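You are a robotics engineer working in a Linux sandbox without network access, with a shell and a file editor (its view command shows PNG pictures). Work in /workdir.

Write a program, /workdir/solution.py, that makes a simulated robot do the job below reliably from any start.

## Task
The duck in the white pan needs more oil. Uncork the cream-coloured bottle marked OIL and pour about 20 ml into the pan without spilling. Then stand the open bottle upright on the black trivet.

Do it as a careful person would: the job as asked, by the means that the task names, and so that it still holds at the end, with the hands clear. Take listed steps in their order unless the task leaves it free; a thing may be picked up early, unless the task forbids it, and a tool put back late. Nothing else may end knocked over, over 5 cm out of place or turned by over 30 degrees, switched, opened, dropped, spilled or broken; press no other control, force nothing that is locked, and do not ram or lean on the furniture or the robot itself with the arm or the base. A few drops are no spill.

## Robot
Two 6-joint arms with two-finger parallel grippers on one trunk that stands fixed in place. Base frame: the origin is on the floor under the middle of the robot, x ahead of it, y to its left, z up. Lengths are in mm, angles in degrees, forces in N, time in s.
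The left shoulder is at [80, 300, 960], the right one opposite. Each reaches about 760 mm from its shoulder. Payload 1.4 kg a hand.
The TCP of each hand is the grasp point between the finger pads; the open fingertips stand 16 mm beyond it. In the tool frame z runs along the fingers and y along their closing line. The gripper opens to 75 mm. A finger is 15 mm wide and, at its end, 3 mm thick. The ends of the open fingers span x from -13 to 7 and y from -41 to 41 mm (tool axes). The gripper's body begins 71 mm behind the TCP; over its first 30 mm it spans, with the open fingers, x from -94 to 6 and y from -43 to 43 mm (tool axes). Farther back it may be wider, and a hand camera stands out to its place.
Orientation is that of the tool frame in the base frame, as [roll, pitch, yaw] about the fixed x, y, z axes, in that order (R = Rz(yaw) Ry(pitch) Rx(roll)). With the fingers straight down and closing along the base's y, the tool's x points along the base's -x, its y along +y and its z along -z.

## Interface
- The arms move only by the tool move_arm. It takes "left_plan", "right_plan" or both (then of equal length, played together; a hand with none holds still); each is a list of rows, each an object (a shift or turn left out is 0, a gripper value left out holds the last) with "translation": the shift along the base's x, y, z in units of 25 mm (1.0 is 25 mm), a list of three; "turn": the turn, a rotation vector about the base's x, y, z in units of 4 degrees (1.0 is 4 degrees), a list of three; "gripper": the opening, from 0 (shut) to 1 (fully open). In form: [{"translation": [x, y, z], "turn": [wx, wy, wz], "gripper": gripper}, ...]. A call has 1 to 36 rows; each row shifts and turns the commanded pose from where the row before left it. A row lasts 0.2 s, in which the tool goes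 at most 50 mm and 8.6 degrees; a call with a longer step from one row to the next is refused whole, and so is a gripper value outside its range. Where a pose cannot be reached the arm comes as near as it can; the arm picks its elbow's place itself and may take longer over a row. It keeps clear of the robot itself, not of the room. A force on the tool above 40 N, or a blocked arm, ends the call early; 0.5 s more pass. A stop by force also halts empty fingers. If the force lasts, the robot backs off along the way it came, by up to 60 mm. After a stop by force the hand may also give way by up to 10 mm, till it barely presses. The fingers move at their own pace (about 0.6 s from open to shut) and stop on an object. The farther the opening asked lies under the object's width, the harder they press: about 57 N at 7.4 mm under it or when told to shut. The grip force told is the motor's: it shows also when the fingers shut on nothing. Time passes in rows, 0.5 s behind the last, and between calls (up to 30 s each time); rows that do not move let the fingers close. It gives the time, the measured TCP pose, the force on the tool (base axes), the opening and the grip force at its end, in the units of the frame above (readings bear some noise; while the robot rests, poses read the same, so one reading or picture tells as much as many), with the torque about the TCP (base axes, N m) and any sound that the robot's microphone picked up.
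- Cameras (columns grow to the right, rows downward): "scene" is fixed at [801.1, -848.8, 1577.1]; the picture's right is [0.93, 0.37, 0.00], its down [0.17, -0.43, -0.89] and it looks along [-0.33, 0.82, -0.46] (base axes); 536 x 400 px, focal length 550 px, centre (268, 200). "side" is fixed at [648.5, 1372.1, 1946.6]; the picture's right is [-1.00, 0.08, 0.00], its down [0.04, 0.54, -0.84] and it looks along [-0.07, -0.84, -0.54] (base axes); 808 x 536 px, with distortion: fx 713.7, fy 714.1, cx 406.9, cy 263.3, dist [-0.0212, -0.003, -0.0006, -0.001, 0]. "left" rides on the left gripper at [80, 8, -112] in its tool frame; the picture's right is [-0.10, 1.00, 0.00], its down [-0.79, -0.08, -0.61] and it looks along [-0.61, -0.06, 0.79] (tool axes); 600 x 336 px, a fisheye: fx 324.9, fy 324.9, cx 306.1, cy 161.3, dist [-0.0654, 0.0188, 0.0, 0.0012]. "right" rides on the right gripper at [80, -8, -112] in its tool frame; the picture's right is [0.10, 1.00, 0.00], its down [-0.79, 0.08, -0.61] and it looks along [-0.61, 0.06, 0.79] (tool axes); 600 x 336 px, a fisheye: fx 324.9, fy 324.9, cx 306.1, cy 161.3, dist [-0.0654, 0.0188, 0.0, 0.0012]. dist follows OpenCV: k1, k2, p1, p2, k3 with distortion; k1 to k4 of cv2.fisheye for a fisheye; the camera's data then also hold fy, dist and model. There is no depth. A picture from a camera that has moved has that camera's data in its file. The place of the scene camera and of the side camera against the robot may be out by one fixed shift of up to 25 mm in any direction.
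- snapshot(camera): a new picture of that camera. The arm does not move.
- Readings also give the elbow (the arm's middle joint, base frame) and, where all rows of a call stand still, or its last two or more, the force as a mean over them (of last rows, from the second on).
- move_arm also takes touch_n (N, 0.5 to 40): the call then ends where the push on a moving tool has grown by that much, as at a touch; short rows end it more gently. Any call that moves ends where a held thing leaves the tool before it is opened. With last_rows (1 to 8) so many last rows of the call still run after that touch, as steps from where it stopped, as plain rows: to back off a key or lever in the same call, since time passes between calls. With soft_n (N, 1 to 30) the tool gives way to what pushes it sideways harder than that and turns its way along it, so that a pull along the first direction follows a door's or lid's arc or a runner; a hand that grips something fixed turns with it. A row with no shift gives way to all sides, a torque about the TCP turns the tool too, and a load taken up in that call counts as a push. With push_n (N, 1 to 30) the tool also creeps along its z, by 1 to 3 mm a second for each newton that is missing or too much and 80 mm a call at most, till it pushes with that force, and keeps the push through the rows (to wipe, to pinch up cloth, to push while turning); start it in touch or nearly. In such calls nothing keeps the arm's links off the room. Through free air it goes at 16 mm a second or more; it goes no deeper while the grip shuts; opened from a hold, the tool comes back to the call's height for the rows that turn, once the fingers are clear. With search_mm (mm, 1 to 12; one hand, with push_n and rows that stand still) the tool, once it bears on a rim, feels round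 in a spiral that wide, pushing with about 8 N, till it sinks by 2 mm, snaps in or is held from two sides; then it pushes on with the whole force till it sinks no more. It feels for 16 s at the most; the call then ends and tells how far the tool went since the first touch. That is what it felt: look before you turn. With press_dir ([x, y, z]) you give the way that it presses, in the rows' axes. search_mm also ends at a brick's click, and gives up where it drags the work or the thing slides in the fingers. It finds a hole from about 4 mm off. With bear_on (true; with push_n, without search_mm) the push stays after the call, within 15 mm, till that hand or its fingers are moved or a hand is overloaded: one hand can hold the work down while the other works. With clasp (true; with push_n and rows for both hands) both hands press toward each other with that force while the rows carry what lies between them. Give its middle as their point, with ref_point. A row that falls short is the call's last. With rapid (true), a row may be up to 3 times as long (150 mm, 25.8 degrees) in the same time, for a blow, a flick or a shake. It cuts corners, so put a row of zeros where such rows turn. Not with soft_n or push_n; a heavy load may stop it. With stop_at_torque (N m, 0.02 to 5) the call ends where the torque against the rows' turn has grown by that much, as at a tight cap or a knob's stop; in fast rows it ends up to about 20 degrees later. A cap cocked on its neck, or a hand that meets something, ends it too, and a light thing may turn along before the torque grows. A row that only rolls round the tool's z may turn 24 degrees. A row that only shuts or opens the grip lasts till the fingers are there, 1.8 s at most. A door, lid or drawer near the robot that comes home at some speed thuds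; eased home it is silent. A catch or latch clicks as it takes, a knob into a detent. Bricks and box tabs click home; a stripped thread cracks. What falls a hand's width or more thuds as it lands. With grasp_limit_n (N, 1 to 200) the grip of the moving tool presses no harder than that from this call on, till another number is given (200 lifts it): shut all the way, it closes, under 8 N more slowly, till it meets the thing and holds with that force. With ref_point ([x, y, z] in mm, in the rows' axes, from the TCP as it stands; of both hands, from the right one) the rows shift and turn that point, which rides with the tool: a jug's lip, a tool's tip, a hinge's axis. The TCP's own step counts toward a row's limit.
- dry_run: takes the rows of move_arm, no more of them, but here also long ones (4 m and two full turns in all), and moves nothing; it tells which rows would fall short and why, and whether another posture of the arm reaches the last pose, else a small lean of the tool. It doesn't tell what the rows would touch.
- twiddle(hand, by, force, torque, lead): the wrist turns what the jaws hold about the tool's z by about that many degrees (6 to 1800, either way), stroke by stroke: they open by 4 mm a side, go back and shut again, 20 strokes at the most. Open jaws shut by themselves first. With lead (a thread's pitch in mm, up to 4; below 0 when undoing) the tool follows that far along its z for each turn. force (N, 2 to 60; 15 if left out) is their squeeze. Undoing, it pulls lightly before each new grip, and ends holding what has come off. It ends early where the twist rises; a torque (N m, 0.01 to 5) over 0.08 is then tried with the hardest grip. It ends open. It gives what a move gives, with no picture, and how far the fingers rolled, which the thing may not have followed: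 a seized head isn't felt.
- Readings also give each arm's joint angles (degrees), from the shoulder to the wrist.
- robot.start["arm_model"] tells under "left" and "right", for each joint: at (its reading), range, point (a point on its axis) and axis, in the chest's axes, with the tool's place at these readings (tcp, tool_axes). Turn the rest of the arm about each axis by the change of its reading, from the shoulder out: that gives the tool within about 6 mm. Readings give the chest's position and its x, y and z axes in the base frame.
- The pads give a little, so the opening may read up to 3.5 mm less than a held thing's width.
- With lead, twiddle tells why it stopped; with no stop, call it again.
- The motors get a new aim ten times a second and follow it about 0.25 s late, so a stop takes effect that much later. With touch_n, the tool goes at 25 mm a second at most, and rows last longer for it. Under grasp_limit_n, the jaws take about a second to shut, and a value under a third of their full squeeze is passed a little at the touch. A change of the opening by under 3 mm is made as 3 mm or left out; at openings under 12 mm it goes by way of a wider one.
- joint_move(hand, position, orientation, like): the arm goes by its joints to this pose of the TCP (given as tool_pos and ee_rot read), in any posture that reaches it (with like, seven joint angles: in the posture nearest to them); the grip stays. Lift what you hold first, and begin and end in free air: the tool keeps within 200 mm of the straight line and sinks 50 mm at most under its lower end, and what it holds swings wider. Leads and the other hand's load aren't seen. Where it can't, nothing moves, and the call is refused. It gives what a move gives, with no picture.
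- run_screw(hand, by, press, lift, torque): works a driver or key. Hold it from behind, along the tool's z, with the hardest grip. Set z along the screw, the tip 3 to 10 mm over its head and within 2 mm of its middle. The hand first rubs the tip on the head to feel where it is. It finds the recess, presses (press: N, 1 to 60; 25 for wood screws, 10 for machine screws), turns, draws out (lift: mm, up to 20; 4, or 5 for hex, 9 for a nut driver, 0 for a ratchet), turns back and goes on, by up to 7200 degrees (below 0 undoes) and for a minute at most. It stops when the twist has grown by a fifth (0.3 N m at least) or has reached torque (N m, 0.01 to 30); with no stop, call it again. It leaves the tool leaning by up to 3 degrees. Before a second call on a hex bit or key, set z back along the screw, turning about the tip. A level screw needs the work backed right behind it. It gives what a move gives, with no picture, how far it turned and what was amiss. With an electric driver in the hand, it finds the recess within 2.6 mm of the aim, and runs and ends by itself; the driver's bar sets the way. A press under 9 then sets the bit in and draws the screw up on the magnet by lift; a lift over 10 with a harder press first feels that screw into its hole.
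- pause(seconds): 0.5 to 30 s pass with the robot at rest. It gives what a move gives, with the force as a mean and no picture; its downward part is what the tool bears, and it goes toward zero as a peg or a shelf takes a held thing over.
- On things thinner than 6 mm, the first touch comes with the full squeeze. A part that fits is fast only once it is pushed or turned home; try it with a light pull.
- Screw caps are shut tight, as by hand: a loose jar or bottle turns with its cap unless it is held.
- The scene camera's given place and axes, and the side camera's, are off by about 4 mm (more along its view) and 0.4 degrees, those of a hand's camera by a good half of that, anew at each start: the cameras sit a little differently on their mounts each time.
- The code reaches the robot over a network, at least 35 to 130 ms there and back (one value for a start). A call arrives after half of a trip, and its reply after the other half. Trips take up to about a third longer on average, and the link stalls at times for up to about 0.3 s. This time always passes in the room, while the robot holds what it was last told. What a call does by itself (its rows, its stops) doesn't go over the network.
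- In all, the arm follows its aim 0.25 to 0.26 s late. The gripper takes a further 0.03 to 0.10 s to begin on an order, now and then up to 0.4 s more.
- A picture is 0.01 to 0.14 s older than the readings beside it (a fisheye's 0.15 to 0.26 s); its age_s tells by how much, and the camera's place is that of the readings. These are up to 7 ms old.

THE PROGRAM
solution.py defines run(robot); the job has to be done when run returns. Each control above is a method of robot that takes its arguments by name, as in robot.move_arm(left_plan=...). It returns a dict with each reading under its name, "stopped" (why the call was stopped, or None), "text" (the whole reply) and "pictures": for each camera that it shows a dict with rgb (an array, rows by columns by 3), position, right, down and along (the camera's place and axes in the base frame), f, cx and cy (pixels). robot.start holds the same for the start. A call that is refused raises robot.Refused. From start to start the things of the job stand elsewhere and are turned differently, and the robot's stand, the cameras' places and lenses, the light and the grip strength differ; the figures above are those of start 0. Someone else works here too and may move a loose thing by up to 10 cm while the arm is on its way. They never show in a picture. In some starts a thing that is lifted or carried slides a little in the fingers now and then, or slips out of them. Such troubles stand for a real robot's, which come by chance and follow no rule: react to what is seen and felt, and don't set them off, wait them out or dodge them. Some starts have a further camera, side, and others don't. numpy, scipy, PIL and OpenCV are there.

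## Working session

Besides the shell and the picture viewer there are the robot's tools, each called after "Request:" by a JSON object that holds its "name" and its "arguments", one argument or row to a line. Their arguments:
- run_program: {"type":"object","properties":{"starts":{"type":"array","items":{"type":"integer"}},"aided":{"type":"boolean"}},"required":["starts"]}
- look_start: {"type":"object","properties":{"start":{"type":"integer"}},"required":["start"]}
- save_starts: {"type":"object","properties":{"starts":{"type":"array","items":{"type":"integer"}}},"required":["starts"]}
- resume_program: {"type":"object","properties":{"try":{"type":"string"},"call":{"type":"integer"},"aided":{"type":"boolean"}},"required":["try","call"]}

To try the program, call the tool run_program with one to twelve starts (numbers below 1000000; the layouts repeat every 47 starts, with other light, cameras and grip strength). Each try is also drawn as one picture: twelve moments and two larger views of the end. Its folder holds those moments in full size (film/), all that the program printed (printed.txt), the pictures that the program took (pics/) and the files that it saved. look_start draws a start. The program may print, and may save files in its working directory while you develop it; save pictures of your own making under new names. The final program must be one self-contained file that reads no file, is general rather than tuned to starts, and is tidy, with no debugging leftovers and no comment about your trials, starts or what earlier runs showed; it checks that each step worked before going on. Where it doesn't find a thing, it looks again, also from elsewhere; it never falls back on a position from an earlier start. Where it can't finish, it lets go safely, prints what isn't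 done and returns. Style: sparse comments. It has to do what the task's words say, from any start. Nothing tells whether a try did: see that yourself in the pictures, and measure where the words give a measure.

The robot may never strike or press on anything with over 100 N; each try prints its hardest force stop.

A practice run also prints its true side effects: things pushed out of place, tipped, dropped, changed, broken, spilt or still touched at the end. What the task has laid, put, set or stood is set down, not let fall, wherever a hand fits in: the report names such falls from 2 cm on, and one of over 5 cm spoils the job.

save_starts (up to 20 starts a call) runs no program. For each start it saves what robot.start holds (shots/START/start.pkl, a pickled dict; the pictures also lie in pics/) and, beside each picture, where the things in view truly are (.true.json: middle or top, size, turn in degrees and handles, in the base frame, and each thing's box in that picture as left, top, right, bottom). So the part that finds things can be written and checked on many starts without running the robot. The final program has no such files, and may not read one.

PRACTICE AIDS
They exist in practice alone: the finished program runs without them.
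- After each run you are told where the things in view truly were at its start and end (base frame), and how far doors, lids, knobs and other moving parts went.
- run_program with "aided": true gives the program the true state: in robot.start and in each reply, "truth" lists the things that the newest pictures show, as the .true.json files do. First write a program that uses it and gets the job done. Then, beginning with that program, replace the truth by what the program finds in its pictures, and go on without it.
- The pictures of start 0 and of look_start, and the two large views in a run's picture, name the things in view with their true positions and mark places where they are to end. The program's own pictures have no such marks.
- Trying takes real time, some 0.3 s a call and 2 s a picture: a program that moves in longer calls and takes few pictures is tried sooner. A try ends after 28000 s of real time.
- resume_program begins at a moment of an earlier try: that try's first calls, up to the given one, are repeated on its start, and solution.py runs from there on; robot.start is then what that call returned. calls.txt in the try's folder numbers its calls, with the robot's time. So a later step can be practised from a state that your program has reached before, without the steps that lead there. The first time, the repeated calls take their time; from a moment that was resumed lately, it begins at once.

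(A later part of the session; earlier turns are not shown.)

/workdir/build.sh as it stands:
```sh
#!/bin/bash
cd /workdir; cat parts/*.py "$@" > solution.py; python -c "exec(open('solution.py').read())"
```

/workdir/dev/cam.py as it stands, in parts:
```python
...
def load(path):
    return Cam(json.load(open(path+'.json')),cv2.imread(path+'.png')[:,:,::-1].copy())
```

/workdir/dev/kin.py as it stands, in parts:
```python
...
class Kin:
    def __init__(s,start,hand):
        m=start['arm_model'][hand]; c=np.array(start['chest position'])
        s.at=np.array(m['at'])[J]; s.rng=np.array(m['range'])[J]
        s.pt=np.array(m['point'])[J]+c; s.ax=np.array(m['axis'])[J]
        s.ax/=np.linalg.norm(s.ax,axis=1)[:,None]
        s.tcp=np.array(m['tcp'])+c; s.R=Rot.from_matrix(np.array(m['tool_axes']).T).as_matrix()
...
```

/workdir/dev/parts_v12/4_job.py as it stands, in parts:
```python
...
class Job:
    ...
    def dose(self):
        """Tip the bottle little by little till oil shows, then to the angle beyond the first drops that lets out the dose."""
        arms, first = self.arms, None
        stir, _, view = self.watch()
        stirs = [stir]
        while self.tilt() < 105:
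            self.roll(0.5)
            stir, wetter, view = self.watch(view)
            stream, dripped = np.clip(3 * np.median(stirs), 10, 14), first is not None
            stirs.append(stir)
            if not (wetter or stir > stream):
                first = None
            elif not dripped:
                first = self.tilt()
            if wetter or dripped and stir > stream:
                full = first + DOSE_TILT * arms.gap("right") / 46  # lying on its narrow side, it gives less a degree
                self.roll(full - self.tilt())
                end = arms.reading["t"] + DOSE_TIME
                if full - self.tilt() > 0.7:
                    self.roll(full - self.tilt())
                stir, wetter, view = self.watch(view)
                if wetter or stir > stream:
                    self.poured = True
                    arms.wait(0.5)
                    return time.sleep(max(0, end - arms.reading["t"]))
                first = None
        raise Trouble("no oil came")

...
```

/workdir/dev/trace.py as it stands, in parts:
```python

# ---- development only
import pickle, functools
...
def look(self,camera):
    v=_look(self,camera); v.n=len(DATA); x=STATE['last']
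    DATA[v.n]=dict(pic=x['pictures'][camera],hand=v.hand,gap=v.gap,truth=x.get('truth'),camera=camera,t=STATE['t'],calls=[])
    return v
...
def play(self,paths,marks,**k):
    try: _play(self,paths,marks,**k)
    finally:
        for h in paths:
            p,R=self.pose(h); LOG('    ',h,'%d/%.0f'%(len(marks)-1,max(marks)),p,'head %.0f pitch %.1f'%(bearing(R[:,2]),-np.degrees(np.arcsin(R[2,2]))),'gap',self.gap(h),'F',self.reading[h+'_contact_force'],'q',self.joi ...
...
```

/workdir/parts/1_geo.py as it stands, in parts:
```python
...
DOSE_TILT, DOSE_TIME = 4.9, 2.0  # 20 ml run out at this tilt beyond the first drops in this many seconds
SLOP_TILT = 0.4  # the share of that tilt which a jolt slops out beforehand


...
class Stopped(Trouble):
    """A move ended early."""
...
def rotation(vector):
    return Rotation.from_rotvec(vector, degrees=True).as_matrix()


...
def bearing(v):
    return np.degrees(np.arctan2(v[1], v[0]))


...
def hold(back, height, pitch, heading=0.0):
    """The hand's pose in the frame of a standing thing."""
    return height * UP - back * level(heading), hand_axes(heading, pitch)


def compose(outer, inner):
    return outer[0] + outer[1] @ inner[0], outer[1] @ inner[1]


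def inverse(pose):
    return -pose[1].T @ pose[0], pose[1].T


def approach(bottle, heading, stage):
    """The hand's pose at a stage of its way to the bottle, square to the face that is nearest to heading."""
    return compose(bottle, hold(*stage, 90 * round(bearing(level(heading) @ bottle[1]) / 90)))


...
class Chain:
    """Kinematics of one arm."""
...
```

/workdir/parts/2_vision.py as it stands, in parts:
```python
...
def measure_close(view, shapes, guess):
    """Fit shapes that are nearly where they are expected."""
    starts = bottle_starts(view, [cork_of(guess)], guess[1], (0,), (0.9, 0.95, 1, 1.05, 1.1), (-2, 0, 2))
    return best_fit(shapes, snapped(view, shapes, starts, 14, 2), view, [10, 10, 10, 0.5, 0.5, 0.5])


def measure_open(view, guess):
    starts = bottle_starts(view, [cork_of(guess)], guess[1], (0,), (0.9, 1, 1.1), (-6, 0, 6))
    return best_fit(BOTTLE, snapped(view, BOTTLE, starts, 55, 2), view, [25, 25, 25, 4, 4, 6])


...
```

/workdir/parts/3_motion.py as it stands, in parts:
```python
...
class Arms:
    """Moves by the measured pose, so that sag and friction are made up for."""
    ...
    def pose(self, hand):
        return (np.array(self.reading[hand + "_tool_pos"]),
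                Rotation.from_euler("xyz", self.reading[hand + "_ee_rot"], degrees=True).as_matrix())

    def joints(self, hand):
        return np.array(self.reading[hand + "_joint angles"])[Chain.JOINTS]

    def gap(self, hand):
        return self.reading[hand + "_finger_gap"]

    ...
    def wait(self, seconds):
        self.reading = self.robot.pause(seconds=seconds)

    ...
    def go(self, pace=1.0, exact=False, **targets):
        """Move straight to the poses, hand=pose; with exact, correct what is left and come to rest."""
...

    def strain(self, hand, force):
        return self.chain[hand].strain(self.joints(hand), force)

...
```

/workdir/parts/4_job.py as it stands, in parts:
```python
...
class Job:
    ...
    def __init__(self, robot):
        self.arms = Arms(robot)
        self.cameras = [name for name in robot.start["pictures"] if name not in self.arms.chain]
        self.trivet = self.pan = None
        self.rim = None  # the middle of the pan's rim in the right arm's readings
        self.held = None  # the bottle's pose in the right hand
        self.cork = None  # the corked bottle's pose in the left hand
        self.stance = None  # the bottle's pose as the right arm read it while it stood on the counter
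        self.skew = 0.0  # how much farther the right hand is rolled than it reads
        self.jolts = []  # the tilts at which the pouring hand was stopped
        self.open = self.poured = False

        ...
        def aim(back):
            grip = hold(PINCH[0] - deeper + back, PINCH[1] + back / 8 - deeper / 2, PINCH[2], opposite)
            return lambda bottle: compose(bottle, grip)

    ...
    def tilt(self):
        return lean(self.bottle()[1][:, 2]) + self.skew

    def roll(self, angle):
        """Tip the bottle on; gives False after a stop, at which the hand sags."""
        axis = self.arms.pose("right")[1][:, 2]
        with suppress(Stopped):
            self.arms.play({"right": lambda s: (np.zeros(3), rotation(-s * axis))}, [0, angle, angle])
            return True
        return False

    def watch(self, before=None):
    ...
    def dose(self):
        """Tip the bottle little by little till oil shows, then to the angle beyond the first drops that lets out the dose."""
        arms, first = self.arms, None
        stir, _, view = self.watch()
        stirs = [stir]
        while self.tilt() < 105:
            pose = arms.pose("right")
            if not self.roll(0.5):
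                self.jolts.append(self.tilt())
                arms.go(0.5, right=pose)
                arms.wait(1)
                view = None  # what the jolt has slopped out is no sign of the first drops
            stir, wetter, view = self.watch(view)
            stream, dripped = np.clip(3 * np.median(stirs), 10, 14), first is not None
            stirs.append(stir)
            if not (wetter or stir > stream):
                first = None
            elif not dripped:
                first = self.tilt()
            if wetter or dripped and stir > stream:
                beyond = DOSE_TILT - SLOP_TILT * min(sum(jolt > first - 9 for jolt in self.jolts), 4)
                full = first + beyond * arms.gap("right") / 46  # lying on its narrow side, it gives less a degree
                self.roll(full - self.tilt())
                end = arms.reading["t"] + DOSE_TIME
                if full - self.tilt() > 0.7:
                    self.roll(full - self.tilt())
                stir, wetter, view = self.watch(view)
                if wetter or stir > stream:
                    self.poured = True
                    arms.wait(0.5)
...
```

Request:
{"name": "resume_program", "arguments": {
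  "try": "122_start1207",
  "call": 194
}}

```text
start 1207: the program ran to its end; ended at 218 s after 41 calls; force stops 0; side effects: oil tipped; oil is still touched; picture: runs/123_start1207/film.png
truly, at the start (base frame, mm): oil bottle middle [437.0, -170.0, 976.0], turned -99.0 degrees; shallow casserole pan middle [770.0, -160.0, 934.0], turned -90.0 degrees; trivet top [459.0, 35.0, 918.0], turned 96.0 degrees; trivet middle [459.0, 35.0, 909.0], turned 96.0 degrees; cork stopper middle [437.0, -170.0, 1055.0], turned -99.0 degrees; top drawer unit drawer middle [640.0, 300.0, 777.0], slid to 0.0 (shut 0.0, open 635.0); steel mixing bowl middle [715.0, 350.0, 950.0], turned -90.0 degrees; right zone key middle [624.0, -300.0, 905.0], slid to -0.0 (shut 0.0, open 2.0); middle zone key middle [624.0, -245.0, 905.0], slid to -0.0 (shut 0.0, open 2.0)
truly, at the end (base frame, mm): oil bottle middle [760.0, -227.0, 1028.0], turned -19.0 degrees; shallow casserole pan middle [770.0, -160.0, 934.0], turned -90.0 degrees; trivet top [459.0, 35.0, 918.0], turned 96.0 degrees; duck piece middle [761.0, -220.0, 918.0], turned -90.0 degrees; duck piece middle [760.0, -249.0, 925.0], turned -90.0 degrees; duck piece middle [765.0, -192.0, 922.0], turned -90.0 degrees; duck piece middle [788.0, -205.0, 924.0], turned -90.0 degrees; duck piece middle [728.0, -244.0, 922.0], turned -90.0 degrees; duck piece middle [704.0, -220.0, 920.0], turned -90.0 degrees; duck piece middle [806.0, -218.0, 923.0], turned -90.0 degrees; duck piece middle [704.0, -258.0, 924.0], turned -90.0 degrees; duck piece middle [792.0, -250.0, 919.0], turned -90.0 degrees; duck piece middle [690.0, -204.0, 923.0], turned -90.0 degrees; duck piece middle [774.0, -274.0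, 924.0], turned -90.0 degrees; duck piece middle [720.0, -268.0, 921.0], turned -90.0 degrees; duck piece middle [709.0, -173.0, 918.0], turned -90.0 degrees
truly, parts that move: top drawer unit drawer slides from 0 (shut) to 635 (open) mm: 0 at the start, 0 to 0 on the way, 0 at the end; right zone key slides from 0 (shut) to 2 (open) mm: -0 at the start, -0 to -0 on the way, -0 at the end; middle zone key slides from 0 (shut) to 2 (open) mm: -0 at the start, -0 to -0 on the way, -0 at the end; left zone key slides from 0 (shut) to 2 (open) mm: -0 at the start, -0 to -0 on the way, -0 at the end; plus key slides from 0 (shut) to 2 (open) mm: -0 at the start, -0 to -0 on the way, -0 at the end; minus key slides from 0 (shut) to 2 (open) mm: -0 at the start, -0 to -0 on the way, -0 at the end; hob power key slides from 0 (shut) to 2 (open) mm: -0 at the start, -0 to -0 on the way, -0 at the end
  -0.7  97.8 -82.7] None
1.5 s [ -1.8   0.  -15.4] [ 12.7  44.1   0.   61.4  -0.7  97.5 -83.4] None
1.4 s [ -2.    0.4 -16.2] [ 12.8  44.1   0.   61.5  -0.6  97.5 -83.8] None
1.5 s [ -1.9   0.8 -18.5] [ 12.8  44.2   0.   62.1  -1.3  97.6 -84.4] None
1.5 s [ -1.8   0.9 -19. ] [ 12.8  44.2   0.   62.2  -1.4  97.6 -85.1] None
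1.5 s [ -1.9   0.5 -19.4] [ 12.8  44.2   0.   62.3  -1.3  97.4 -85. ] None
1.5 s [ -2.1   0.8 -19.8] [ 12.8  44.2   0.   62.3  -1.4  97.5 -84.6] None
1.5 s [ -2.    0.8 -20.3] [ 12.8  44.2   0.   62.3  -1.4  97.5 -84.3] None
1.5 s [ -2.2   1.  -20.1] [ 12.8  44.2   0.   62.3  -1.4  97.5 -83.9] None
1.5 s [ -2.3   0.7 -20.7] [ 12.8  44.1   0.   62.4  -1.4  97.5 -83.5] None
1.5 s [ -2.7   1.6 -19.4] [ 12.9  44.1   0.   61.9  -0.7  97.6 -82.7] None
1.5 s [ -2.6   0.5 -19.6] [ 12.8  44.1   0.   61.8  -0.7  97.5 -82.1] None
1.5 s [ -2.7   0.8 -19.8] [ 12.8  44.1   0.   61.8  -0.7  97.5 -81.9] None
1.5 s [ -2.8   0.9 -20.1] [ 12.8  44.1   0.   61.8  -0.7  97.5 -81.4] None
1.5 s [ -2.9   0.9 -20.6] [ 12.8  44.1   0.   61.8  -0.7  97.5 -80.6] None
1.5 s [ -2.6   0.7 -20.6] [ 12.7  44.1   0.   61.8  -0.7  97.3 -80.7] None
1.4 s [ -2.5   0.6 -19.7] [ 12.7  44.2   0.   61.7  -0.8  97.3 -81. ] None
1.5 s [ -2.4   0.6 -19.5] [ 12.7  44.2   0.   61.7  -0.8  97.4 -81.7] None
1.5 s [ -2.4   0.7 -19.5] [ 12.7  44.2   0.   61.7  -0.8  97.4 -81.7] None
1.5 s [ -2.2   0.6 -19.3] [ 12.7  44.2   0.   61.7  -0.8  97.4 -82.3] None
1.5 s [ -2.    0.6 -18.9] [ 12.7  44.2   0.   61.7  -0.8  97.4 -82.9] None
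1.5 s [ -1.9   1.  -19.4] [ 12.8  44.2   0.   61.9  -1.   97.4 -83.6] None
1.5 s [ -1.9   1.  -19.6] [ 12.8  44.2   0.   61.9  -1.   97.4 -83.6] None
1.5 s [ -1.9   1.3 -19. ] [ 12.8  44.2   0.   61.9  -1.   97.4 -84.2] None
1.5 s [ -1.6   0.4 -20.3] [ 12.7  44.3   0.   62.1  -1.1  97.3 -84.8] None
1.4 s [ -2.2   1.  -21.1] [ 12.8  44.2   0.   62.2  -1.   97.5 -84.7] None
1.5 s [ -2.2   0.9 -21.3] [ 12.8  44.2   0.   62.2  -1.1  97.5 -84.3] None
1.5 s [ -2.3   0.8 -21.3] [ 12.8  44.2   0.   62.2  -1.   97.5 -84. ] None
1.5 s [ -2.3   0.8 -21. ] [ 12.8  44.2   0.   62.2  -1.   97.5 -83.8] None
1.5 s [ -2.3   0.7 -21.3] [ 12.8  44.2   0.   62.1  -1.   97.4 -83.1] None
1.5 s [ -2.6   1.4 -21.1] [ 12.8  44.2   0.   62.1  -1.   97.5 -82.8] None
1.5 s [ -2.5  -0.8 -20.8] [ 12.7  44.2   0.   62.   -1.   97.4 -82.2] None
1.5 s [ -2.5   0.4 -21.1] [ 12.8  44.2   0.   62.   -1.   97.4 -81.8] None
1.5 s [ -2.5   0.5 -21.1] [ 12.8  44.2   0.   61.9  -1.   97.5 -81.5] None
```

```bash
cd /workdir; head -48 runs/123_start1207/printed.txt | cut -c1-250
```

```text
start [ 739.5 -213.7 1092.5] [ 12.8  43.6   0.   62.5  -5.7  97.9 -81.3]
roll [ -2.3  -0.3 -22. ] [ 12.8  44.    0.   63.6  -3.6  97.8 -81.3] stopped in row 2 (right hand): the arm was blocked; the commanded pose is now the measured one
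lag [ 2.3  0.3 22. ] [ 0.8 -3.5 -0.1]
1.5 s [ -3.6  -0.7 -19.9] [ 12.7  44.    0.   61.9  -0.7  97.7 -80.5] None
t: 160.0
left_tool_pos: [299.3, 174.8, 1115.1]
left_ee_rot: [179.9, 32.6, 152.5]
left_contact_force: [0.5, -0.1, -0.1]
left_wrist_torque: [0.03, 0.05, -0.03]
left_finger_gap: 74.9
left_grasp_force: 0.0
left_joint angles: [27.7, -13.6, 0.0, 87.8, 73.2, 90.2, 0.1]
left_elbow: [22.8, 319.0, 1216.8]
right_tool_pos: [735.9, -214.4, 1072.6]
right_ee_rot: [-105.2, 7.1, -87.2]
right_contact_force: [1.4, -0.3, -2.1]
right_wrist_torque: [-0.04, 0.05, 0.01]
right_finger_gap: 48.5
right_grasp_force: 52.0
right_joint angles: [12.7, 44.0, 0.0, 61.9, -0.7, 97.7, -80.5]
right_elbow: [257.9, -255.0, 1150.0]
chest position: [0.2, -0.1, 960.0]
chest axes: [[1.0, 0.0, -0.0001], [0.0, 1.0, 0.0], [0.0001, 0.0, 1.0]]
stops so far: 1
1.5 s [ -3.4  -0.3 -18.7] [ 12.8  44.    0.   61.8  -0.7  97.7 -80.6] None
1.5 s [ -3.1  -0.1 -17.1] [ 12.8  44.    0.   61.6  -0.7  97.7 -80.7] None
1.5 s [ -2.9   0.2 -17.1] [ 12.8  44.1   0.   61.6  -0.7  97.8 -81.3] None
1.5 s [ -2.6   0.3 -16. ] [ 12.8  44.    0.   61.5  -0.7  97.8 -82. ] None
1.5 s [ -2.4  -1.1 -15.8] [ 12.7  44.    0.   61.5  -0.7  97.7 -82.3] None
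1.5 s [ -2.5   0.6 -15.8] [ 12.9  44.1   0.   61.5  -0.7  97.8 -82.7] None
1.5 s [ -1.8   0.  -15.4] [ 12.7  44.1   0.   61.4  -0.7  97.5 -83.4] None
1.4 s [ -2.    0.4 -16.2] [ 12.8  44.1   0.   61.5  -0.6  97.5 -83.8] None
1.5 s [ -1.9   0.8 -18.5] [ 12.8  44.2   0.   62.1  -1.3  97.6 -84.4] None
1.5 s [ -1.8   0.9 -19. ] [ 12.8  44.2   0.   62.2  -1.4  97.6 -85.1] None
1.5 s [ -1.9   0.5 -19.4] [ 12.8  44.2   0.   62.3  -1.3  97.4 -85. ] None
1.5 s [ -2.1   0.8 -19.8] [ 12.8  44.2   0.   62.3  -1.4  97.5 -84.6] None
1.5 s [ -2.    0.8 -20.3] [ 12.8  44.2   0.   62.3  -1.4  97.5 -84.3] None
1.5 s [ -2.2   1.  -20.1] [ 12.8  44.2   0.   62.3  -1.4  97.5 -83.9] None
1.5 s [ -2.3   0.7 -20.7] [ 12.8  44.1   0.   62.4  -1.4  97.5 -83.5] None
1.5 s [ -2.7   1.6 -19.4] [ 12.9  44.1   0.   61.9  -0.7  97.6 -82.7] None
1.5 s [ -2.6   0.5 -19.6] [ 12.8  44.1   0.   61.8  -0.7  97.5 -82.1] None
1.5 s [ -2.7   0.8 -19.8] [ 12.8  44.1   0.   61.8  -0.7  97.5 -81.9] None
1.5 s [ -2.8   0.9 -20.1] [ 12.8  44.1   0.   61.8  -0.7  97.5 -81.4] None
1.5 s [ -2.9   0.9 -20.6] [ 12.8  44.1   0.   61.8  -0.7  97.5 -80.6] None
1.5 s [ -2.6   0.7 -20.6] [ 12.7  44.1   0.   61.8  -0.7  97.3 -80.7] None
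1.4 s [ -2.5   0.6 -19.7] [ 12.7  44.2   0.   61.7  -0.8  97.3 -81. ] None
1.5 s [ -2.4   0.6 -19.5] [ 12.7  44.2   0.   61.7  -0.8  97.4 -81.7] None
1.5 s [ -2.4   0.7 -19.5] [ 12.7  44.2   0.   61.7  -0.8  97.4 -81.7] None
```

```bash
cd /workdir; cp -r parts dev/parts_v13; python - <<'E'
import re
def sub(f,a,b):
    s=open(f).read(); assert s.count(a)==1,(f,a,s.count(a)); open(f,'w').write(s.replace(a,b))
import glob
g=[f for f in glob.glob('parts/*.py') if 'SLOP_TILT = ' in open(f).read()][0]
sub(g,"SLOP_TILT = 0.4  # the share of that tilt which a jolt slops out beforehand\n","")
j='parts/4_job.py'
sub(j,"        self.jolts = []  # the tilts at which the pouring hand was stopped\n","        self.aim = None  # the pouring hand's command while it goes by its joints\n")
sub(j,'''        """Tip the bottle on; gives False after a stop, at which the hand sags."""
        axis = self.arms.pose("right")[1][:, 2]
        with suppress(Stopped):
            self.arms.play({"right": lambda s: (np.zeros(3), rotation(-s * axis))}, [0, angle, angle])
            return True
        return False
''','''        """Tip the bottle on; gives False after a stop, at which the hand sags. From then on it goes by its joints."""
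        arms, steady = self.arms, True
        if self.aim is None:
            place, axes = arms.pose("right")
            with suppress(Stopped):
                arms.play({"right": lambda s: (np.zeros(3), rotation(-s * axes[:, 2]))}, [0, angle, angle])
                return True
            self.aim, steady = (place + 12 * UP, axes), False
        self.aim = self.aim[0], self.aim[1] @ rotation(-angle * UP)
        arms.by_joints("right", self.aim)
        return steady
''')
sub(j,'''        arms, first = self.arms, None
''','''        arms, first, self.aim = self.arms, None, None
''')
sub(j,'''            pose = arms.pose("right")
            if not self.roll(0.5):
                self.jolts.append(self.tilt())
                arms.go(0.5, right=pose)
                arms.wait(1)
                view = None  # what the jolt has slopped out is no sign of the first drops
''','''            if not self.roll(0.5):
                view = None  # what the jolt has slopped out is no sign of the first drops
''')
sub(j,'''                beyond = DOSE_TILT - SLOP_TILT * min(sum(jolt > first - 9 for jolt in self.jolts), 4)
                full = first + beyond * arms.gap("right") / 46''','''                full = first + DOSE_TILT * arms.gap("right") / 46''')
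sub('parts/3_motion.py','''    def strain(self, hand, force):
''','''    def by_joints(self, hand, pose):
        """Command a pose outright, keeping the arm's posture."""
        angles = Rotation.from_matrix(pose[1]).as_euler("xyz", degrees=True)
        self.reading = self.robot.joint_move(hand=hand, position=pose[0].tolist(), orientation=angles.tolist(),
                                             like=self.reading[hand + "_joint angles"])
        if self.reading["stopped"]:
            raise Stopped("a move was %s" % self.reading["stopped"])

    def strain(self, hand, force):
''')
E
sed -n 60,100p dev/trace.py | cut -c1-220; ./build.sh dev/trace.py
```

```text
    setattr(cls,name,g)
for n,f in list(vars(Job).items()):
    if callable(f) and not isinstance(f,staticmethod) and n not in ('__init__','vantage','ease','bottle','tilt','over','upright','holding','over_pan','watch','roll'): wrap_job(Job,n)
for n in ('grip','lower'): wrap_job(Arms,n)
_flicker=flicker
def flicker(views,bottle):
    r=_flicker(views,bottle); tr=thing(DATA[views[-1].n]['truth'],'oil bottle')
    LOG('  flicker',views[0].n,'t','','tilt %.1f'%lean(bottle[1][:,2]),[int(round(x)) for x in r],'' if not tr else 'true %s %s read %s'%(tr['centre'],tr['tilt'],bottle[0]+76*bottle[1][:,2]))
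    for v in views: DATA[v.n]['pic']=dict(DATA[v.n]['pic'],rgb=cv2.imencode('.png',np.asarray(DATA[v.n]['pic']['rgb'])[:,:,2::-1])[1]); DATA[v.n]['bottle']=bottle; DATA[v.n]['first']=views[0].n
    return r
_yellowing=yellowing
def yellowing(a,b,rim):
    r=_yellowing(a,b,rim); LOG('  yellowing',a.n,b.n,'%.3f'%r); DATA[b.n]['rim']=rim; return r
_run=run
def run(robot):
    try: _run(Spy(robot))
    finally: pickle.dump(DATA,open('data.pkl','wb'))
```

Request:
{"name": "run_program", "arguments": {
  "starts": [1066]
}}

```text
start 1066: the program ran to its end; ended at 248 s after 449 calls; force stops 0; side effects: none; picture: runs/124_start1066/film.png
truly, at the start (base frame, mm): oil bottle middle [437.0, -170.0, 976.0], turned -99.0 degrees; shallow casserole pan middle [770.0, -160.0, 934.0], turned -90.0 degrees; trivet top [459.0, 35.0, 918.0], turned 96.0 degrees; trivet middle [459.0, 35.0, 909.0], turned 96.0 degrees; cork stopper middle [437.0, -170.0, 1055.0], turned -99.0 degrees; top drawer unit drawer middle [640.0, 300.0, 777.0], slid to 0.0 (shut 0.0, open 635.0); steel mixing bowl middle [715.0, 350.0, 950.0], turned -90.0 degrees; right zone key middle [624.0, -300.0, 905.0], slid to -0.0 (shut 0.0, open 2.0); middle zone key middle [624.0, -245.0, 905.0], slid to -0.0 (shut 0.0, open 2.0)
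truly, at the end (base frame, mm): oil bottle middle [466.0, 31.0, 994.0], turned -50.0 degrees; shallow casserole pan middle [770.0, -160.0, 934.0], turned -90.0 degrees; trivet top [459.0, 35.0, 918.0], turned 97.0 degrees; trivet middle [459.0, 35.0, 909.0], turned 97.0 degrees; cork stopper middle [473.0, 240.0, 913.0], turned 82.0 degrees; hob power key middle [624.0, -40.0, 905.0], slid to -0.0 (shut 0.0, open 2.0); minus key middle [624.0, -85.0, 905.0], slid to -0.0 (shut 0.0, open 2.0); plus key middle [624.0, -125.0, 905.0], slid to -0.0 (shut 0.0, open 2.0); duck piece middle [669.0, -97.0, 924.0], turned -97.0 degrees; left zone key middle [624.0, -190.0, 905.0], slid to -0.0 (shut 0.0, open 2.0); duck piece middle [690.0, -90.0, 921.0], turned -90.0 degrees; duck piece middle [698.0, -57.0, 924.0], turned -91.0 degrees; duck piece middle [686.0, -146.0, 928.0], turned 46.0 degrees; duck piece middle [671.0, -183.0, 924.0], turned -115.0 degrees; middle zone key middle [624.0, -245.0, 905.0], slid to -0.0 (shut 0.0, open 2.0); duck piece middle [707.0, -83.0, 920.0], turned -89.0 degrees
truly, parts that move: top drawer unit drawer slides from 0 (shut) to 635 (open) mm: 0 at the start, 0 to 0 on the way, 0 at the end; right zone key slides from 0 (shut) to 2 (open) mm: -0 at the start, -0 to -0 on the way, -0 at the end; middle zone key slides from 0 (shut) to 2 (open) mm: -0 at the start, -0 to -0 on the way, -0 at the end; left zone key slides from 0 (shut) to 2 (open) mm: -0 at the start, -0 to -0 on the way, -0 at the end; plus key slides from 0 (shut) to 2 (open) mm: -0 at the start, -0 to -0 on the way, -0 at the end; minus key slides from 0 (shut) to 2 (open) mm: -0 at the start, -0 to -0 on the way, -0 at the end; hob power key slides from 0 (shut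) to 2 (open) mm: -0 at the start, -0 to -0 on the way, -0 at the end
```

```bash
cd /workdir; grep -E 'see |^ *[0-9.]+ [<>]|!' runs/124_start1066/log.txt | cut -c1-200 | head -150; grep -c joint_move runs/124_start1066/calls.txt; grep flicker runs/124_start1066/log.txt | cut -c1-90 | awk 'NR%3==0' | head -30
```

```text
   0.0 > uncork
   0.0 > secure
   0.0 > grip right 75
   1.3 < grip 74.900
   1.3 > take_bottle
   1.3 > find_bottle
   1.3 > survey
   1.3   see find_trivet 0 scene (0.894 [475.6  34.1 918. ]) 
   1.3   see find_trivet 1 side (0.941 [471.9  25.  918. ]) 
   1.3   see find_pan 0 scene (0.920 [ 781.9 -160.5  963. ]) 
   1.3   see find_pan 1 side (0.944 [ 777.9 -166.5  963. ]) 
   1.3   see search_bottle 0 scene (0.537 <[ 452.4 -171.   898.2] z[-0.3  0.6] h73>) 
   1.3   see search_bottle 1 side (0.463 <[ 446.8 -176.   897.4] z[0.2 0.6] h1>) 
   1.3 < survey ([ 452.4 -171.   898.2] [ 446.8 -176.   897.4])
   4.5   see search_bottle 2 right (0.544 <[ 461.  -153.7  925.2] z[-5.6  1.1] h80>) 
   4.5 < find_bottle <[ 461.  -153.7  925.2] z[-5.6  1.1] h80>
   4.5 > grasp <[ 461.  -153.7  925.2] z[0. 0.] h80> 349.911
   7.1 > sight view3 <[ 461.  -153.7  925.2] z[0. 0.] h80>
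   7.1   see measure_corked 3 right (0.538 <[ 453.7 -149.5  918.4] z[-4.  -1.3] h80>) 
   7.1 < sight (0.538 <[ 453.7 -149.5  918.4] z[-4.  -1.3] h80>)
   7.1 > home_in right <[ 461.  -153.7  925.2] z[0. 0.] h80>   15
  10.2 > sight view4 <[ 461.  -153.7  925.2] z[0. 0.] h80>
  10.2   see measure_corked 4 right (0.609 <[ 434.5 -155.8  920.2] z[-0.8 -1.1] h82>) 
  10.2 < sight (0.609 <[ 434.5 -155.8  920.2] z[-0.8 -1.1] h82>)
  13.0 > sight view5 <[ 434.5 -155.8  920.2] z[-0.8 -1.1] h82>
  13.0   see measure_corked 5 right (0.601 <[ 437.5 -153.   923.4] z[-2.3 -0.7] h81>) 
  13.0 < sight (0.601 <[ 437.5 -153.   923.4] z[-2.3 -0.7] h81>)
  13.0 < home_in <[ 437.5 -153.   923.4] z[-2.3 -0.7] h81>
  17.5 > pick_up <[ 437.5 -153.   923.4] z[-2.3 -0.7] h81> 349.911
  17.5 > home_in right <[ 437.5 -153.   923.4] z[-2.3 -0.7] h81>   4
  20.1   see measure_close 6 right (0.423 <[ 426.7 -162.6  922.8] z[-2.4  0.4] h81>) 
  22.8   see measure_close 7 right (0.489 <[ 424.6 -163.   923.3] z[-2.3  1. ] h80>) 
  22.8 < home_in <[ 424.6 -163.   923.3] z[-2.3  1. ] h80>
  22.8 > grip right 0
  24.2 < grip 48.600
  24.2 > check_hold
  24.2   see measure_held 8 right (0.329 <[82.  -0.2 27.6] z[-55.4  -0.2] h-90>) 
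  24.2 < check_hold None
  26.7    ! stopped in row 6 (right hand): the held thing left the tool; the commanded pose is now the measured one ['stopped in row 6 (right hand): the held thing left the tool; the commanded pose is
  26.7 > lower_bottle
  26.7 > lower right 130
  29.8 < lower None
  29.8 < lower_bottle None
  29.8 > grip right 75
  31.1 < grip 74.900
  31.1 > withdraw <[ 424.6 -163.   923.3] z[-2.3  1. ] h80> 349.911
  35.5 < withdraw None
  35.5 < pick_up False
  35.5 < grasp False
  35.5 > find_bottle
  35.5 > survey
  35.5   see find_trivet 9 scene (0.976 [474.  33. 918.]) 
  35.5   see find_trivet 10 side (0.961 [471.6  25.2 918. ]) 
  35.5   see find_pan 9 scene (0.920 [ 782.  -160.6  963. ]) 
  35.5   see find_pan 10 side (0.943 [ 778.1 -166.4  963. ]) 
  35.5   see search_bottle 9 scene (0.494 <[ 442.1 -178.7  898.3] z[0.3 0.7] h76>) 
  35.5   see search_bottle 10 side (0.415 <[ 438.2 -184.6  897.8] z[0.1 0.5] h2>) 
  35.5 < survey ([ 442.1 -178.7  898.3] [ 438.2 -184.6  897.8])
  38.4   see search_bottle 11 right (0.480 <[ 467.3 -156.5  922.3] z[-7.1 -0.4] h81>) 
  38.4 < find_bottle <[ 467.3 -156.5  922.3] z[-7.1 -0.4] h81>
  38.4 > grasp <[ 467.3 -156.5  922.3] z[0. 0.] h81> 351.499
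  40.9 > sight view12 <[ 467.3 -156.5  922.3] z[0. 0.] h81>
  40.9   see measure_corked 12 right (0.508 <[ 448.7 -159.8  918. ] z[-4.8 -1. ] h80>) 
  40.9 < sight (0.508 <[ 448.7 -159.8  918. ] z[-4.8 -1. ] h80>)
  40.9 > home_in right <[ 467.3 -156.5  922.3] z[0. 0.] h81>   15
  44.5 > sight view13 <[ 467.3 -156.5  922.3] z[0. 0.] h81>
  44.5   see measure_corked 13 right (0.641 <[ 425.4 -166.4  920.1] z[-0.2 -0.6] h81>) 
  44.5 < sight (0.641 <[ 425.4 -166.4  920.1] z[-0.2 -0.6] h81>)
  46.6 > sight view14 <[ 425.4 -166.4  920.1] z[-0.2 -0.6] h81>
  46.6   see measure_corked 14 right (0.595 <[ 426.  -162.   922.6] z[-1.6 -0.6] h80>) 
  46.6 < sight (0.595 <[ 426.  -162.   922.6] z[-1.6 -0.6] h80>)
  46.6 < home_in <[ 426.  -162.   922.6] z[-1.6 -0.6] h80>
  49.9 > pick_up <[ 426.  -162.   922.6] z[-1.6 -0.6] h80> 351.499
  49.9 > home_in right <[ 426.  -162.   922.6] z[-1.6 -0.6] h80>   4
  51.3   see measure_close 15 right (0.504 <[ 417.2 -171.1  923. ] z[-1.6 -0.2] h80>) 
  54.0   see measure_close 16 right (0.528 <[ 417.1 -170.1  925. ] z[-1.8 -0.1] h80>) 
  54.0 < home_in <[ 417.1 -170.1  925. ] z[-1.8 -0.1] h80>
  54.0 > grip right 0
  55.9 < grip 48.600
  55.9 > check_hold
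  55.9   see measure_held 17 right (0.354 <[81.8 -0.1 28.3] z[-55.3  -0.2] h-90>) 
  55.9 < check_hold None
  58.7 < pick_up True
  58.7 < grasp True
  58.7 < take_bottle None
  58.7 < secure None
  65.3 > pinch 0
  69.8 > home_in left <[ 463.5 -133.1 1037.8] z[-22.8  14.8] h8>   12
  73.5   see measure_corked 18 left (0.787 <[ 446.6 -141.1 1021.5] z[-12.2  16.8] h5>) 
  75.7   see measure_corked 19 left (0.762 <[ 446.4 -143.1 1021.8] z[-11.9  17.6] h5>) 
  75.7 < home_in <[ 446.4 -143.1 1021.8] z[-11.9  17.6] h5>
  75.7 > home_in left <[ 446.4 -143.1 1021.8] z[-11.9  17.6] h5>   5
  78.5   see measure_close 20 left (0.667 <[ 444.1 -145.3 1022.8] z[-11.8  17.5] h5>) 
  78.5 < home_in <[ 444.1 -145.3 1022.8] z[-11.8  17.5] h5>
  80.2 > grip left 0
  81.6 < grip 24.700
  81.6 < pinch True
  81.6 > pull
  95.6    ! None ['heard: pop']
  95.6 < pull True
  95.6 > put_cork_down
 102.8   see find_trivet 21 left (0.992 [457.8  39.9 919.1]) 
 102.8   see clutter 21 left 0.006 
 102.8   see clutter 21 left 0.005 
 102.8   see clutter 21 left 0.007 
 102.8   see clutter 21 left 0.006 
 102.8   see clutter 21 left 0.006 
 102.8   see clutter 21 left 0.006 
 102.8   see clutter 21 left 0.007 
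 102.8   see clutter 21 left 0.007 
 102.8   see clutter 21 left 0.007 
 109.5 > lower left 110
 118.0 < lower None
 118.0 > grip left 60
 119.2 < grip 59.800
 121.1 > grip left 75
 122.3 < grip 74.900
 122.3 < put_cork_down None
 122.3 < uncork None
 122.3 > pour
 122.3 > find_trivet
 124.5   see find_trivet 22 left (0.993 [456.5  36.1 916.6]) 
 124.5 < find_trivet None
 124.5 > secure 10
 124.5 > held_well 10
 124.5 > check_hold
 124.5   see measure_held 23 right (0.325 <[83.  -0.9 28.6] z[-55.3   0.1] h-90>) 
 124.5 < check_hold None
 124.5 < held_well True
 124.5 < secure None
 124.5 > tip_over_pan 10
 124.5 > find_pan
 124.5   see find_pan 24 scene (0.921 [ 781.9 -160.7  963. ]) 
 124.5   see find_pan 25 side (0.942 [ 778.1 -166.3  963. ]) 
 124.5 < find_pan None
 128.3 > held_well 10
 128.3 > check_hold
 128.3   see measure_held 26 right (0.498 <[83.5 -2.3 25.7] z[-55.9   0.5] h-90>) 
 128.3 < check_hold None
 128.3 < held_well True
 128.3 > find_pan
 128.3   see find_pan 27 scene (0.880 [ 781.9 -160.3  963. ]) 
 128.3   see find_pan 28 side (0.764 [ 777.7 -167.6  963. ]) 
 128.3 < find_pan None
 134.9 > held_well 10
 134.9 > check_hold
 134.9   see measure_held 29 right (0.505 <[84.1 -2.8 25. ] z[-56.1   0.5] h-90>) 
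 134.9 < check_hold None
 134.9 < held_well True
 134.9   see measure_rim 30 right (0.390 [ 742.1 -157.5 1003.7]) 
39
 144.6   flicker 42 t  tilt 74.4 [2, 8, 3, 2] 
 149.9   flicker 57 t  tilt 75.8 [2, 2, 3, 4] 
 155.1   flicker 72 t  tilt 77.2 [2, 4, 2, 2] 
 160.3   flicker 87 t  tilt 78.6 [2, 3, 3, 3] 
 166.7   flicker 102 t  tilt 78.2 [3, 3, 3, 3] 
 171.4   flicker 117 t  tilt 79.4 [3, 2, 2, 2] 
 176.2   flicker 132 t  tilt 80.6 [3, 2, 3, 2] 
 180.8   flicker 147 t  tilt 82.2 [2, 2, 2, 3] 
 185.5   flicker 162 t  tilt 83.4 [3, 2, 3, 3] 
 190.2   flicker 177 t  tilt 84.9 [2, 3, 4, 3] 
 194.8   flicker 192 t  tilt 86.3 [2, 3, 3, 3] 
 199.5   flicker 207 t  tilt 88.0 [6, 3, 3, 4] 
 204.3   flicker 222 t  tilt 89.1 [2, 5, 3, 3] 
 209.0   flicker 237 t  tilt 90.6 [3, 3, 3, 2] 
 213.8   flicker 252 t  tilt 92.1 [3, 2, 3, 2] 
 218.7   flicker 267 t  tilt 93.4 [2, 2, 3, 3] 
 223.9   flicker 282 t  tilt 94.8 [20, 17, 8, 10] 
```

```bash
cd /workdir; cat > dev/probe5.py <<'E'

def _run(robot):
    import pickle
    start0=pickle.load(open('/workdir/dev/start1066.pkl','rb')) if False else None
    arms=Arms.__new__(Arms); arms.robot,arms.reading=robot,robot.start
    arms.chain={h:Chain(MODEL,h) for h in ('left','right')}; arms.mount={h:np.zeros(3) for h in arms.chain}
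    arms.mount={h:MOUNT[h] for h in arms.chain}
    job=Job.__new__(Job); job.arms=arms; job.open=True
    p,R=arms.pose('right'); heading=bearing(R[:,2])
    bottle=compose((p,R),inverse(hold(*GRIP)))
    print('guess',bottle,heading)
    v=arms.look('right'); print('close',measure_close(v,BOTTLE,bottle))
    for stage in (NEAR,BEFORE,OVER):
        arms.go(0.6,True,right=approach(bottle,heading,stage)); print(stage,measure_open(arms.look('right'),bottle))
    for turn in (25,-25,45):
        arms.go(0.6,right=compose(bottle,hold(*OVER,turn))); print(turn,measure_open(arms.look('right'),bottle))
    for back,h,pitch in ((110,230,50),(150,210,58)):
        arms.go(0.6,right=compose(bottle,hold(back,h,pitch))); print(back,measure_open(arms.look('right'),bottle))
    for c in ('left','scene','side'): print(c,measure_open(arms.look(c),bottle))
E
ls shots | tail -5; ls shots/1066 2>/dev/null
```

```text
5
6
7
8
9
```

Request:
{"name": "save_starts", "arguments": {
  "starts": [1066]
}}

```text
shots/1066: start.pkl, pics/000_scene.true.json, pics/000_right.true.json, pics/000_left.true.json, pics/000_side.true.json
```

```bash
cd /workdir; python - <<'E'
import pickle,numpy as np
exec(open('solution.py').read().split('# ---- development only')[0])
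s=pickle.load(open('shots/1066/start.pkl','rb'))
class R: start=s
a=Arms(R)
m={'arm_model':s['arm_model'],'chest position':s['chest position']}
import json
js=json.dumps(m,default=lambda x:np.asarray(x).tolist())
t=open('dev/probe5.py').read().replace("    import pickle\n    start0=pickle.load(open('/workdir/dev/start1066.pkl','rb')) if False else None\n","")
open('dev/probe5b.py','w').write('\nMODEL=%s\nMOUNT={%s}\n'%(js,','.join('"%s":np.array(%s)'%(h,v.tolist()) for h,v in a.mount.items()))+t)
print(a.mount)
E
./build.sh dev/trace.py dev/probe5b.py; tail -5 solution.py
```

```text
{'left': array([-1.6,  0. ,  1.2]), 'right': array([ 1.2,  0.8, -0.4])}
    for turn in (25,-25,45):
        arms.go(0.6,right=compose(bottle,hold(*OVER,turn))); print(turn,measure_open(arms.look('right'),bottle))
    for back,h,pitch in ((110,230,50),(150,210,58)):
        arms.go(0.6,right=compose(bottle,hold(back,h,pitch))); print(back,measure_open(arms.look('right'),bottle))
    for c in ('left','scene','side'): print(c,measure_open(arms.look(c),bottle))Traceback (most recent call last):
  File "<string>", line 1, in <module>
    exec(open('solution.py').read())
    ~~~~^^^^^^^^^^^^^^^^^^^^^^^^^^^^
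  File "<string>", line 1240, in <module>
NameError: name 'false' is not defined. Did you mean: 'False'?
```

Request:
{"name": "resume_program", "arguments": {
  "try": "122_start1066",
  "call": 83
}}

```text
start 1066: the program crashed; ended at 104 s after 0 calls; force stops 0; side effects: none; picture: runs/126_start1066/film.png
truly, at the start (base frame, mm): oil bottle middle [437.0, -170.0, 976.0], turned -99.0 degrees; shallow casserole pan middle [770.0, -160.0, 934.0], turned -90.0 degrees; trivet top [459.0, 35.0, 918.0], turned 96.0 degrees; trivet middle [459.0, 35.0, 909.0], turned 96.0 degrees; cork stopper middle [437.0, -170.0, 1055.0], turned -99.0 degrees; top drawer unit drawer middle [640.0, 300.0, 777.0], slid to 0.0 (shut 0.0, open 635.0); steel mixing bowl middle [715.0, 350.0, 950.0], turned -90.0 degrees; right zone key middle [624.0, -300.0, 905.0], slid to -0.0 (shut 0.0, open 2.0); middle zone key middle [624.0, -245.0, 905.0], slid to -0.0 (shut 0.0, open 2.0)
truly, at the end (base frame, mm): oil bottle middle [430.0, -161.0, 976.0], turned -71.0 degrees; shallow casserole pan middle [770.0, -160.0, 934.0], turned -90.0 degrees; trivet top [459.0, 35.0, 918.0], turned 96.0 degrees; left zone key middle [624.0, -190.0, 905.0], slid to -0.0 (shut 0.0, open 2.0); plus key middle [624.0, -125.0, 905.0], slid to -0.0 (shut 0.0, open 2.0); middle zone key middle [624.0, -245.0, 905.0], slid to -0.0 (shut 0.0, open 2.0); trivet middle [459.0, 35.0, 909.0], turned 96.0 degrees; minus key middle [624.0, -85.0, 905.0], slid to -0.0 (shut 0.0, open 2.0); duck piece middle [665.0, -186.0, 921.0], turned -90.0 degrees; right zone key middle [624.0, -300.0, 905.0], slid to -0.0 (shut 0.0, open 2.0); hob power key middle [624.0, -40.0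, 905.0], slid to -0.0 (shut 0.0, open 2.0); duck piece middle [668.0, -96.0, 924.0], turned -90.0 degrees; duck piece middle [685.0, -157.0, 919.0], turned -90.0 degrees; duck piece middle [680.0, -240.0, 921.0], turned -90.0 degrees; duck piece middle [690.0, -204.0, 923.0], turned -90.0 degrees; cork stopper middle [479.0, 240.0, 913.0], turned 84.0 degrees
truly, parts that move: top drawer unit drawer slides from 0 (shut) to 635 (open) mm: 0 at the start, 0 to 0 on the way, 0 at the end; right zone key slides from 0 (shut) to 2 (open) mm: -0 at the start, -0 to -0 on the way, -0 at the end; middle zone key slides from 0 (shut) to 2 (open) mm: -0 at the start, -0 to -0 on the way, -0 at the end; left zone key slides from 0 (shut) to 2 (open) mm: -0 at the start, -0 to -0 on the way, -0 at the end; plus key slides from 0 (shut) to 2 (open) mm: -0 at the start, -0 to -0 on the way, -0 at the end; minus key slides from 0 (shut) to 2 (open) mm: -0 at the start, -0 to -0 on the way, -0 at the end; hob power key slides from 0 (shut) to 2 (open) mm: -0 at the start, -0 to -0 on the way, -0 at the end
 "<frozen runpy>", line 203, in _run_module_as_main
  File "<frozen runpy>", line 88, in _run_code
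          ~~~~~~~~~~~~~~^^^^^^^^^^^^^^^
  File "<frozen runpy>", line 294, in run_path
  File "<frozen runpy>", line 98, in _run_module_code
  File "<frozen runpy>", line 88, in _run_code
  File "solution.py", line 1240, in <module>
    MODEL={"arm_model": {"left": {"at": [-0.15, 4.78, 0.0, 88.09, 87.03, 89.62, -0.19], "range": [[-148.0, 173.0], [-88.0, 118.0], [0.0, 0.0], [2.0, 175.0], [-88.0, 88.0], [2.0, 178.0], [-118.0, 118.0]], "point": [[60.0, 300.0, -40.9], [80.0, 300.0, 0.0], [80.0, 300.0, 0.0], [102.0, 300.1, 263.1], [349.7, 300.7, 310.7], [389.3, 300.9, 236.8], [349.9, 300.5, 201.4]], "axis": [[0.0, 0.0, -1.0], [-0.0026, 1.0, 0.0], [0.0, 0.0, 0.0], [-0.0026, 1.0, 0.0], [-0.0026, 1.0, 0.0], [1.0, 0.0026, 0.0017], [-0.0017, 0.0067, 1.0]], "slides": [false, false, false, false, false, false, false], "tcp": [306.1, 299.7, 70.4], "tool_axes": [[-1.0, 0.0007, -0.0017], [0.0008, 1.0, -0.0067], [0.0017, -0.0067, -1.0]]}, "right": {"at": [-36.2, 1.43, 0.0, 90.74, 84.72, 90.33, -36.46], "range": [[-148.0, 173.0], [-88.0, 118.0], [0.0, 0.0], [2.0, 175.0], [-88.0, 88.0], [2.0, 178.0], [-118.0, 118.0]], "point": [[60.0, -300.0, -40.9], [76.2, -311.8, 0.0], [76.2, -311.8, 0.0], [81.5, -315.7, 263.9], [280.9, -461.6, 314.6], [315.9, -487.3, 242.9], [285.5, -465.3, 205.5]], "axis": [[0.0, 0.0, 1.0], [0.5906, 0.807, 0.0], [0.0, 0.0, 0.0], [0.5906, 0.807, 0.0], [0.5906, 0.807, 0.0], [-0.8058, 0.5897, -0.0544], [0.0404, -0.0368, -0.9985]], "slides": [false, false, false, false, false, false, false], "tcp": [246.8, -470.4, 72.9], "tool_axes": [[-0.9992, -0.0051, -0.0403], [-0.0036, 0.9993, -0.037], [0.0404, -0.0368, -0.9985]]}}, "chest position": [-0.1, 0.2, 960.1]}
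                                                                                                                                                                                                                                                                                                                                                                                                                                                                                                                                                       ^^^^^
NameError: name 'false' is not defined. Did you mean: 'False'?
```

```bash
cd /workdir; sed -i 's/false/False/g' dev/probe5b.py; ./build.sh dev/trace.py dev/probe5b.py && echo built
```

```text
built
```

Request:
{"name": "resume_program", "arguments": {
  "try": "122_start1066",
  "call": 83
}}

```text
start 1066: the program ran to its end; ended at 131 s after 23 calls; force stops 0; side effects: none; picture: runs/127_start1066/film.png
truly, at the start (base frame, mm): oil bottle middle [437.0, -170.0, 976.0], turned -99.0 degrees; shallow casserole pan middle [770.0, -160.0, 934.0], turned -90.0 degrees; trivet top [459.0, 35.0, 918.0], turned 96.0 degrees; trivet middle [459.0, 35.0, 909.0], turned 96.0 degrees; cork stopper middle [437.0, -170.0, 1055.0], turned -99.0 degrees; top drawer unit drawer middle [640.0, 300.0, 777.0], slid to 0.0 (shut 0.0, open 635.0); steel mixing bowl middle [715.0, 350.0, 950.0], turned -90.0 degrees; right zone key middle [624.0, -300.0, 905.0], slid to -0.0 (shut 0.0, open 2.0); middle zone key middle [624.0, -245.0, 905.0], slid to -0.0 (shut 0.0, open 2.0)
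truly, at the end (base frame, mm): oil bottle middle [429.0, -161.0, 976.0], turned -70.0 degrees; shallow casserole pan middle [770.0, -160.0, 934.0], turned -90.0 degrees; trivet top [459.0, 35.0, 918.0], turned 96.0 degrees; cork stopper middle [479.0, 240.0, 913.0], turned 84.0 degrees; trivet middle [459.0, 35.0, 909.0], turned 96.0 degrees; middle zone key middle [624.0, -245.0, 905.0], slid to -0.0 (shut 0.0, open 2.0); left zone key middle [624.0, -190.0, 905.0], slid to -0.0 (shut 0.0, open 2.0); right zone key middle [624.0, -300.0, 905.0], slid to -0.0 (shut 0.0, open 2.0); plus key middle [624.0, -125.0, 905.0], slid to -0.0 (shut 0.0, open 2.0); minus key middle [624.0, -85.0, 905.0], slid to -0.0 (shut 0.0, open 2.0); duck piece middle [665.0, -186.0, 921.0], turned -90.0 degrees; hob power key middle [624.0, -40.0, 905.0], slid to -0.0 (shut 0.0, open 2.0); duck piece middle [680.0, -240.0, 921.0], turned -90.0 degrees
truly, parts that move: top drawer unit drawer slides from 0 (shut) to 635 (open) mm: 0 at the start, 0 to 0 on the way, 0 at the end; right zone key slides from 0 (shut) to 2 (open) mm: -0 at the start, -0 to -0 on the way, -0 at the end; middle zone key slides from 0 (shut) to 2 (open) mm: -0 at the start, -0 to -0 on the way, -0 at the end; left zone key slides from 0 (shut) to 2 (open) mm: -0 at the start, -0 to -0 on the way, -0 at the end; plus key slides from 0 (shut) to 2 (open) mm: -0 at the start, -0 to -0 on the way, -0 at the end; minus key slides from 0 (shut) to 2 (open) mm: -0 at the start, -0 to -0 on the way, -0 at the end; hob power key slides from 0 (shut) to 2 (open) mm: -0 at the start, -0 to -0 on the way, -0 at the end
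guess (array([ 429.9, -160.2,  928. ]), array([[ 0.9, -0.3, -0. ],
       [ 0.3,  0.9, -0. ],
       [ 0. ,  0. ,  1. ]])) 20.136699539025567
close (0.23436550662608654, (array([ 428.4, -151.3,  933. ]), array([[ 0.9, -0.3, -0.1],
       [ 0.3,  0.9,  0. ],
       [ 0. , -0. ,  1. ]])))
(30, 114, 20) (0.547686843730566, (array([ 411.1, -171.6,  923.4]), array([[ 0.9, -0.3, -0. ],
       [ 0.3,  0.9,  0.1],
       [-0. , -0.1,  1. ]])))
(62, 155, 31) (0.4423748063638, (array([ 419. , -171.4,  930.7]), array([[ 0.9, -0.4, -0.1],
       [ 0.4,  0.9,  0.1],
       [ 0. , -0.1,  1. ]])))
(90, 205, 40) (0.4142966479441805, (array([ 439. , -149.7,  930.5]), array([[ 0.9, -0.5, -0. ],
       [ 0.5,  0.9,  0. ],
       [ 0. , -0. ,  1. ]])))
25 (0.3909541129967235, (array([ 449. , -175.1,  926. ]), array([[ 1. , -0.3, -0.1],
       [ 0.3,  1. ,  0.1],
       [ 0.1, -0.1,  1. ]])))
-25 (0.4493860210801178, (array([ 429.1, -142.1,  928.4]), array([[ 0.9, -0.4, -0. ],
       [ 0.4,  0.9, -0. ],
       [ 0. , -0. ,  1. ]])))
45 (0.4247474311155309, (array([ 460.9, -170. ,  915.5]), array([[ 0.9, -0.3, -0.1],
       [ 0.3,  1. ,  0. ],
       [ 0.1, -0.1,  1. ]])))
110 (0.48158015402927684, (array([ 427.6, -165.1,  943.3]), array([[ 0.9, -0.4, -0.1],
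       [ 0.4,  0.9,  0. ],
       [ 0.1, -0.1,  1. ]])))
150 (0.4007142220924536, (array([ 433.2, -156.5,  939.6]), array([[ 0.9, -0.3, -0.1],
       [ 0.3,  1. ,  0. ],
       [ 0.1, -0.1,  1. ]])))
left (0.5582298325766734, (array([ 431.6, -162.5,  900.9]), array([[ 0.9, -0.5,  0. ],
       [ 0.5,  0.9,  0. ],
       [-0. , -0. ,  1. ]])))
scene (0.5890901678613285, (array([ 439.6, -176.5,  873.4]), array([[ 1. , -0.2, -0. ],
       [ 0.2,  1. , -0. ],
       [ 0. ,  0. ,  1. ]])))
side (0.4027032224400047, (array([ 437.1, -128.3,  834.5]), array([[ 1. , -0.3, -0. ],
       [ 0.3,  1. ,  0. ],
       [ 0. , -0. ,  1. ]])))
```

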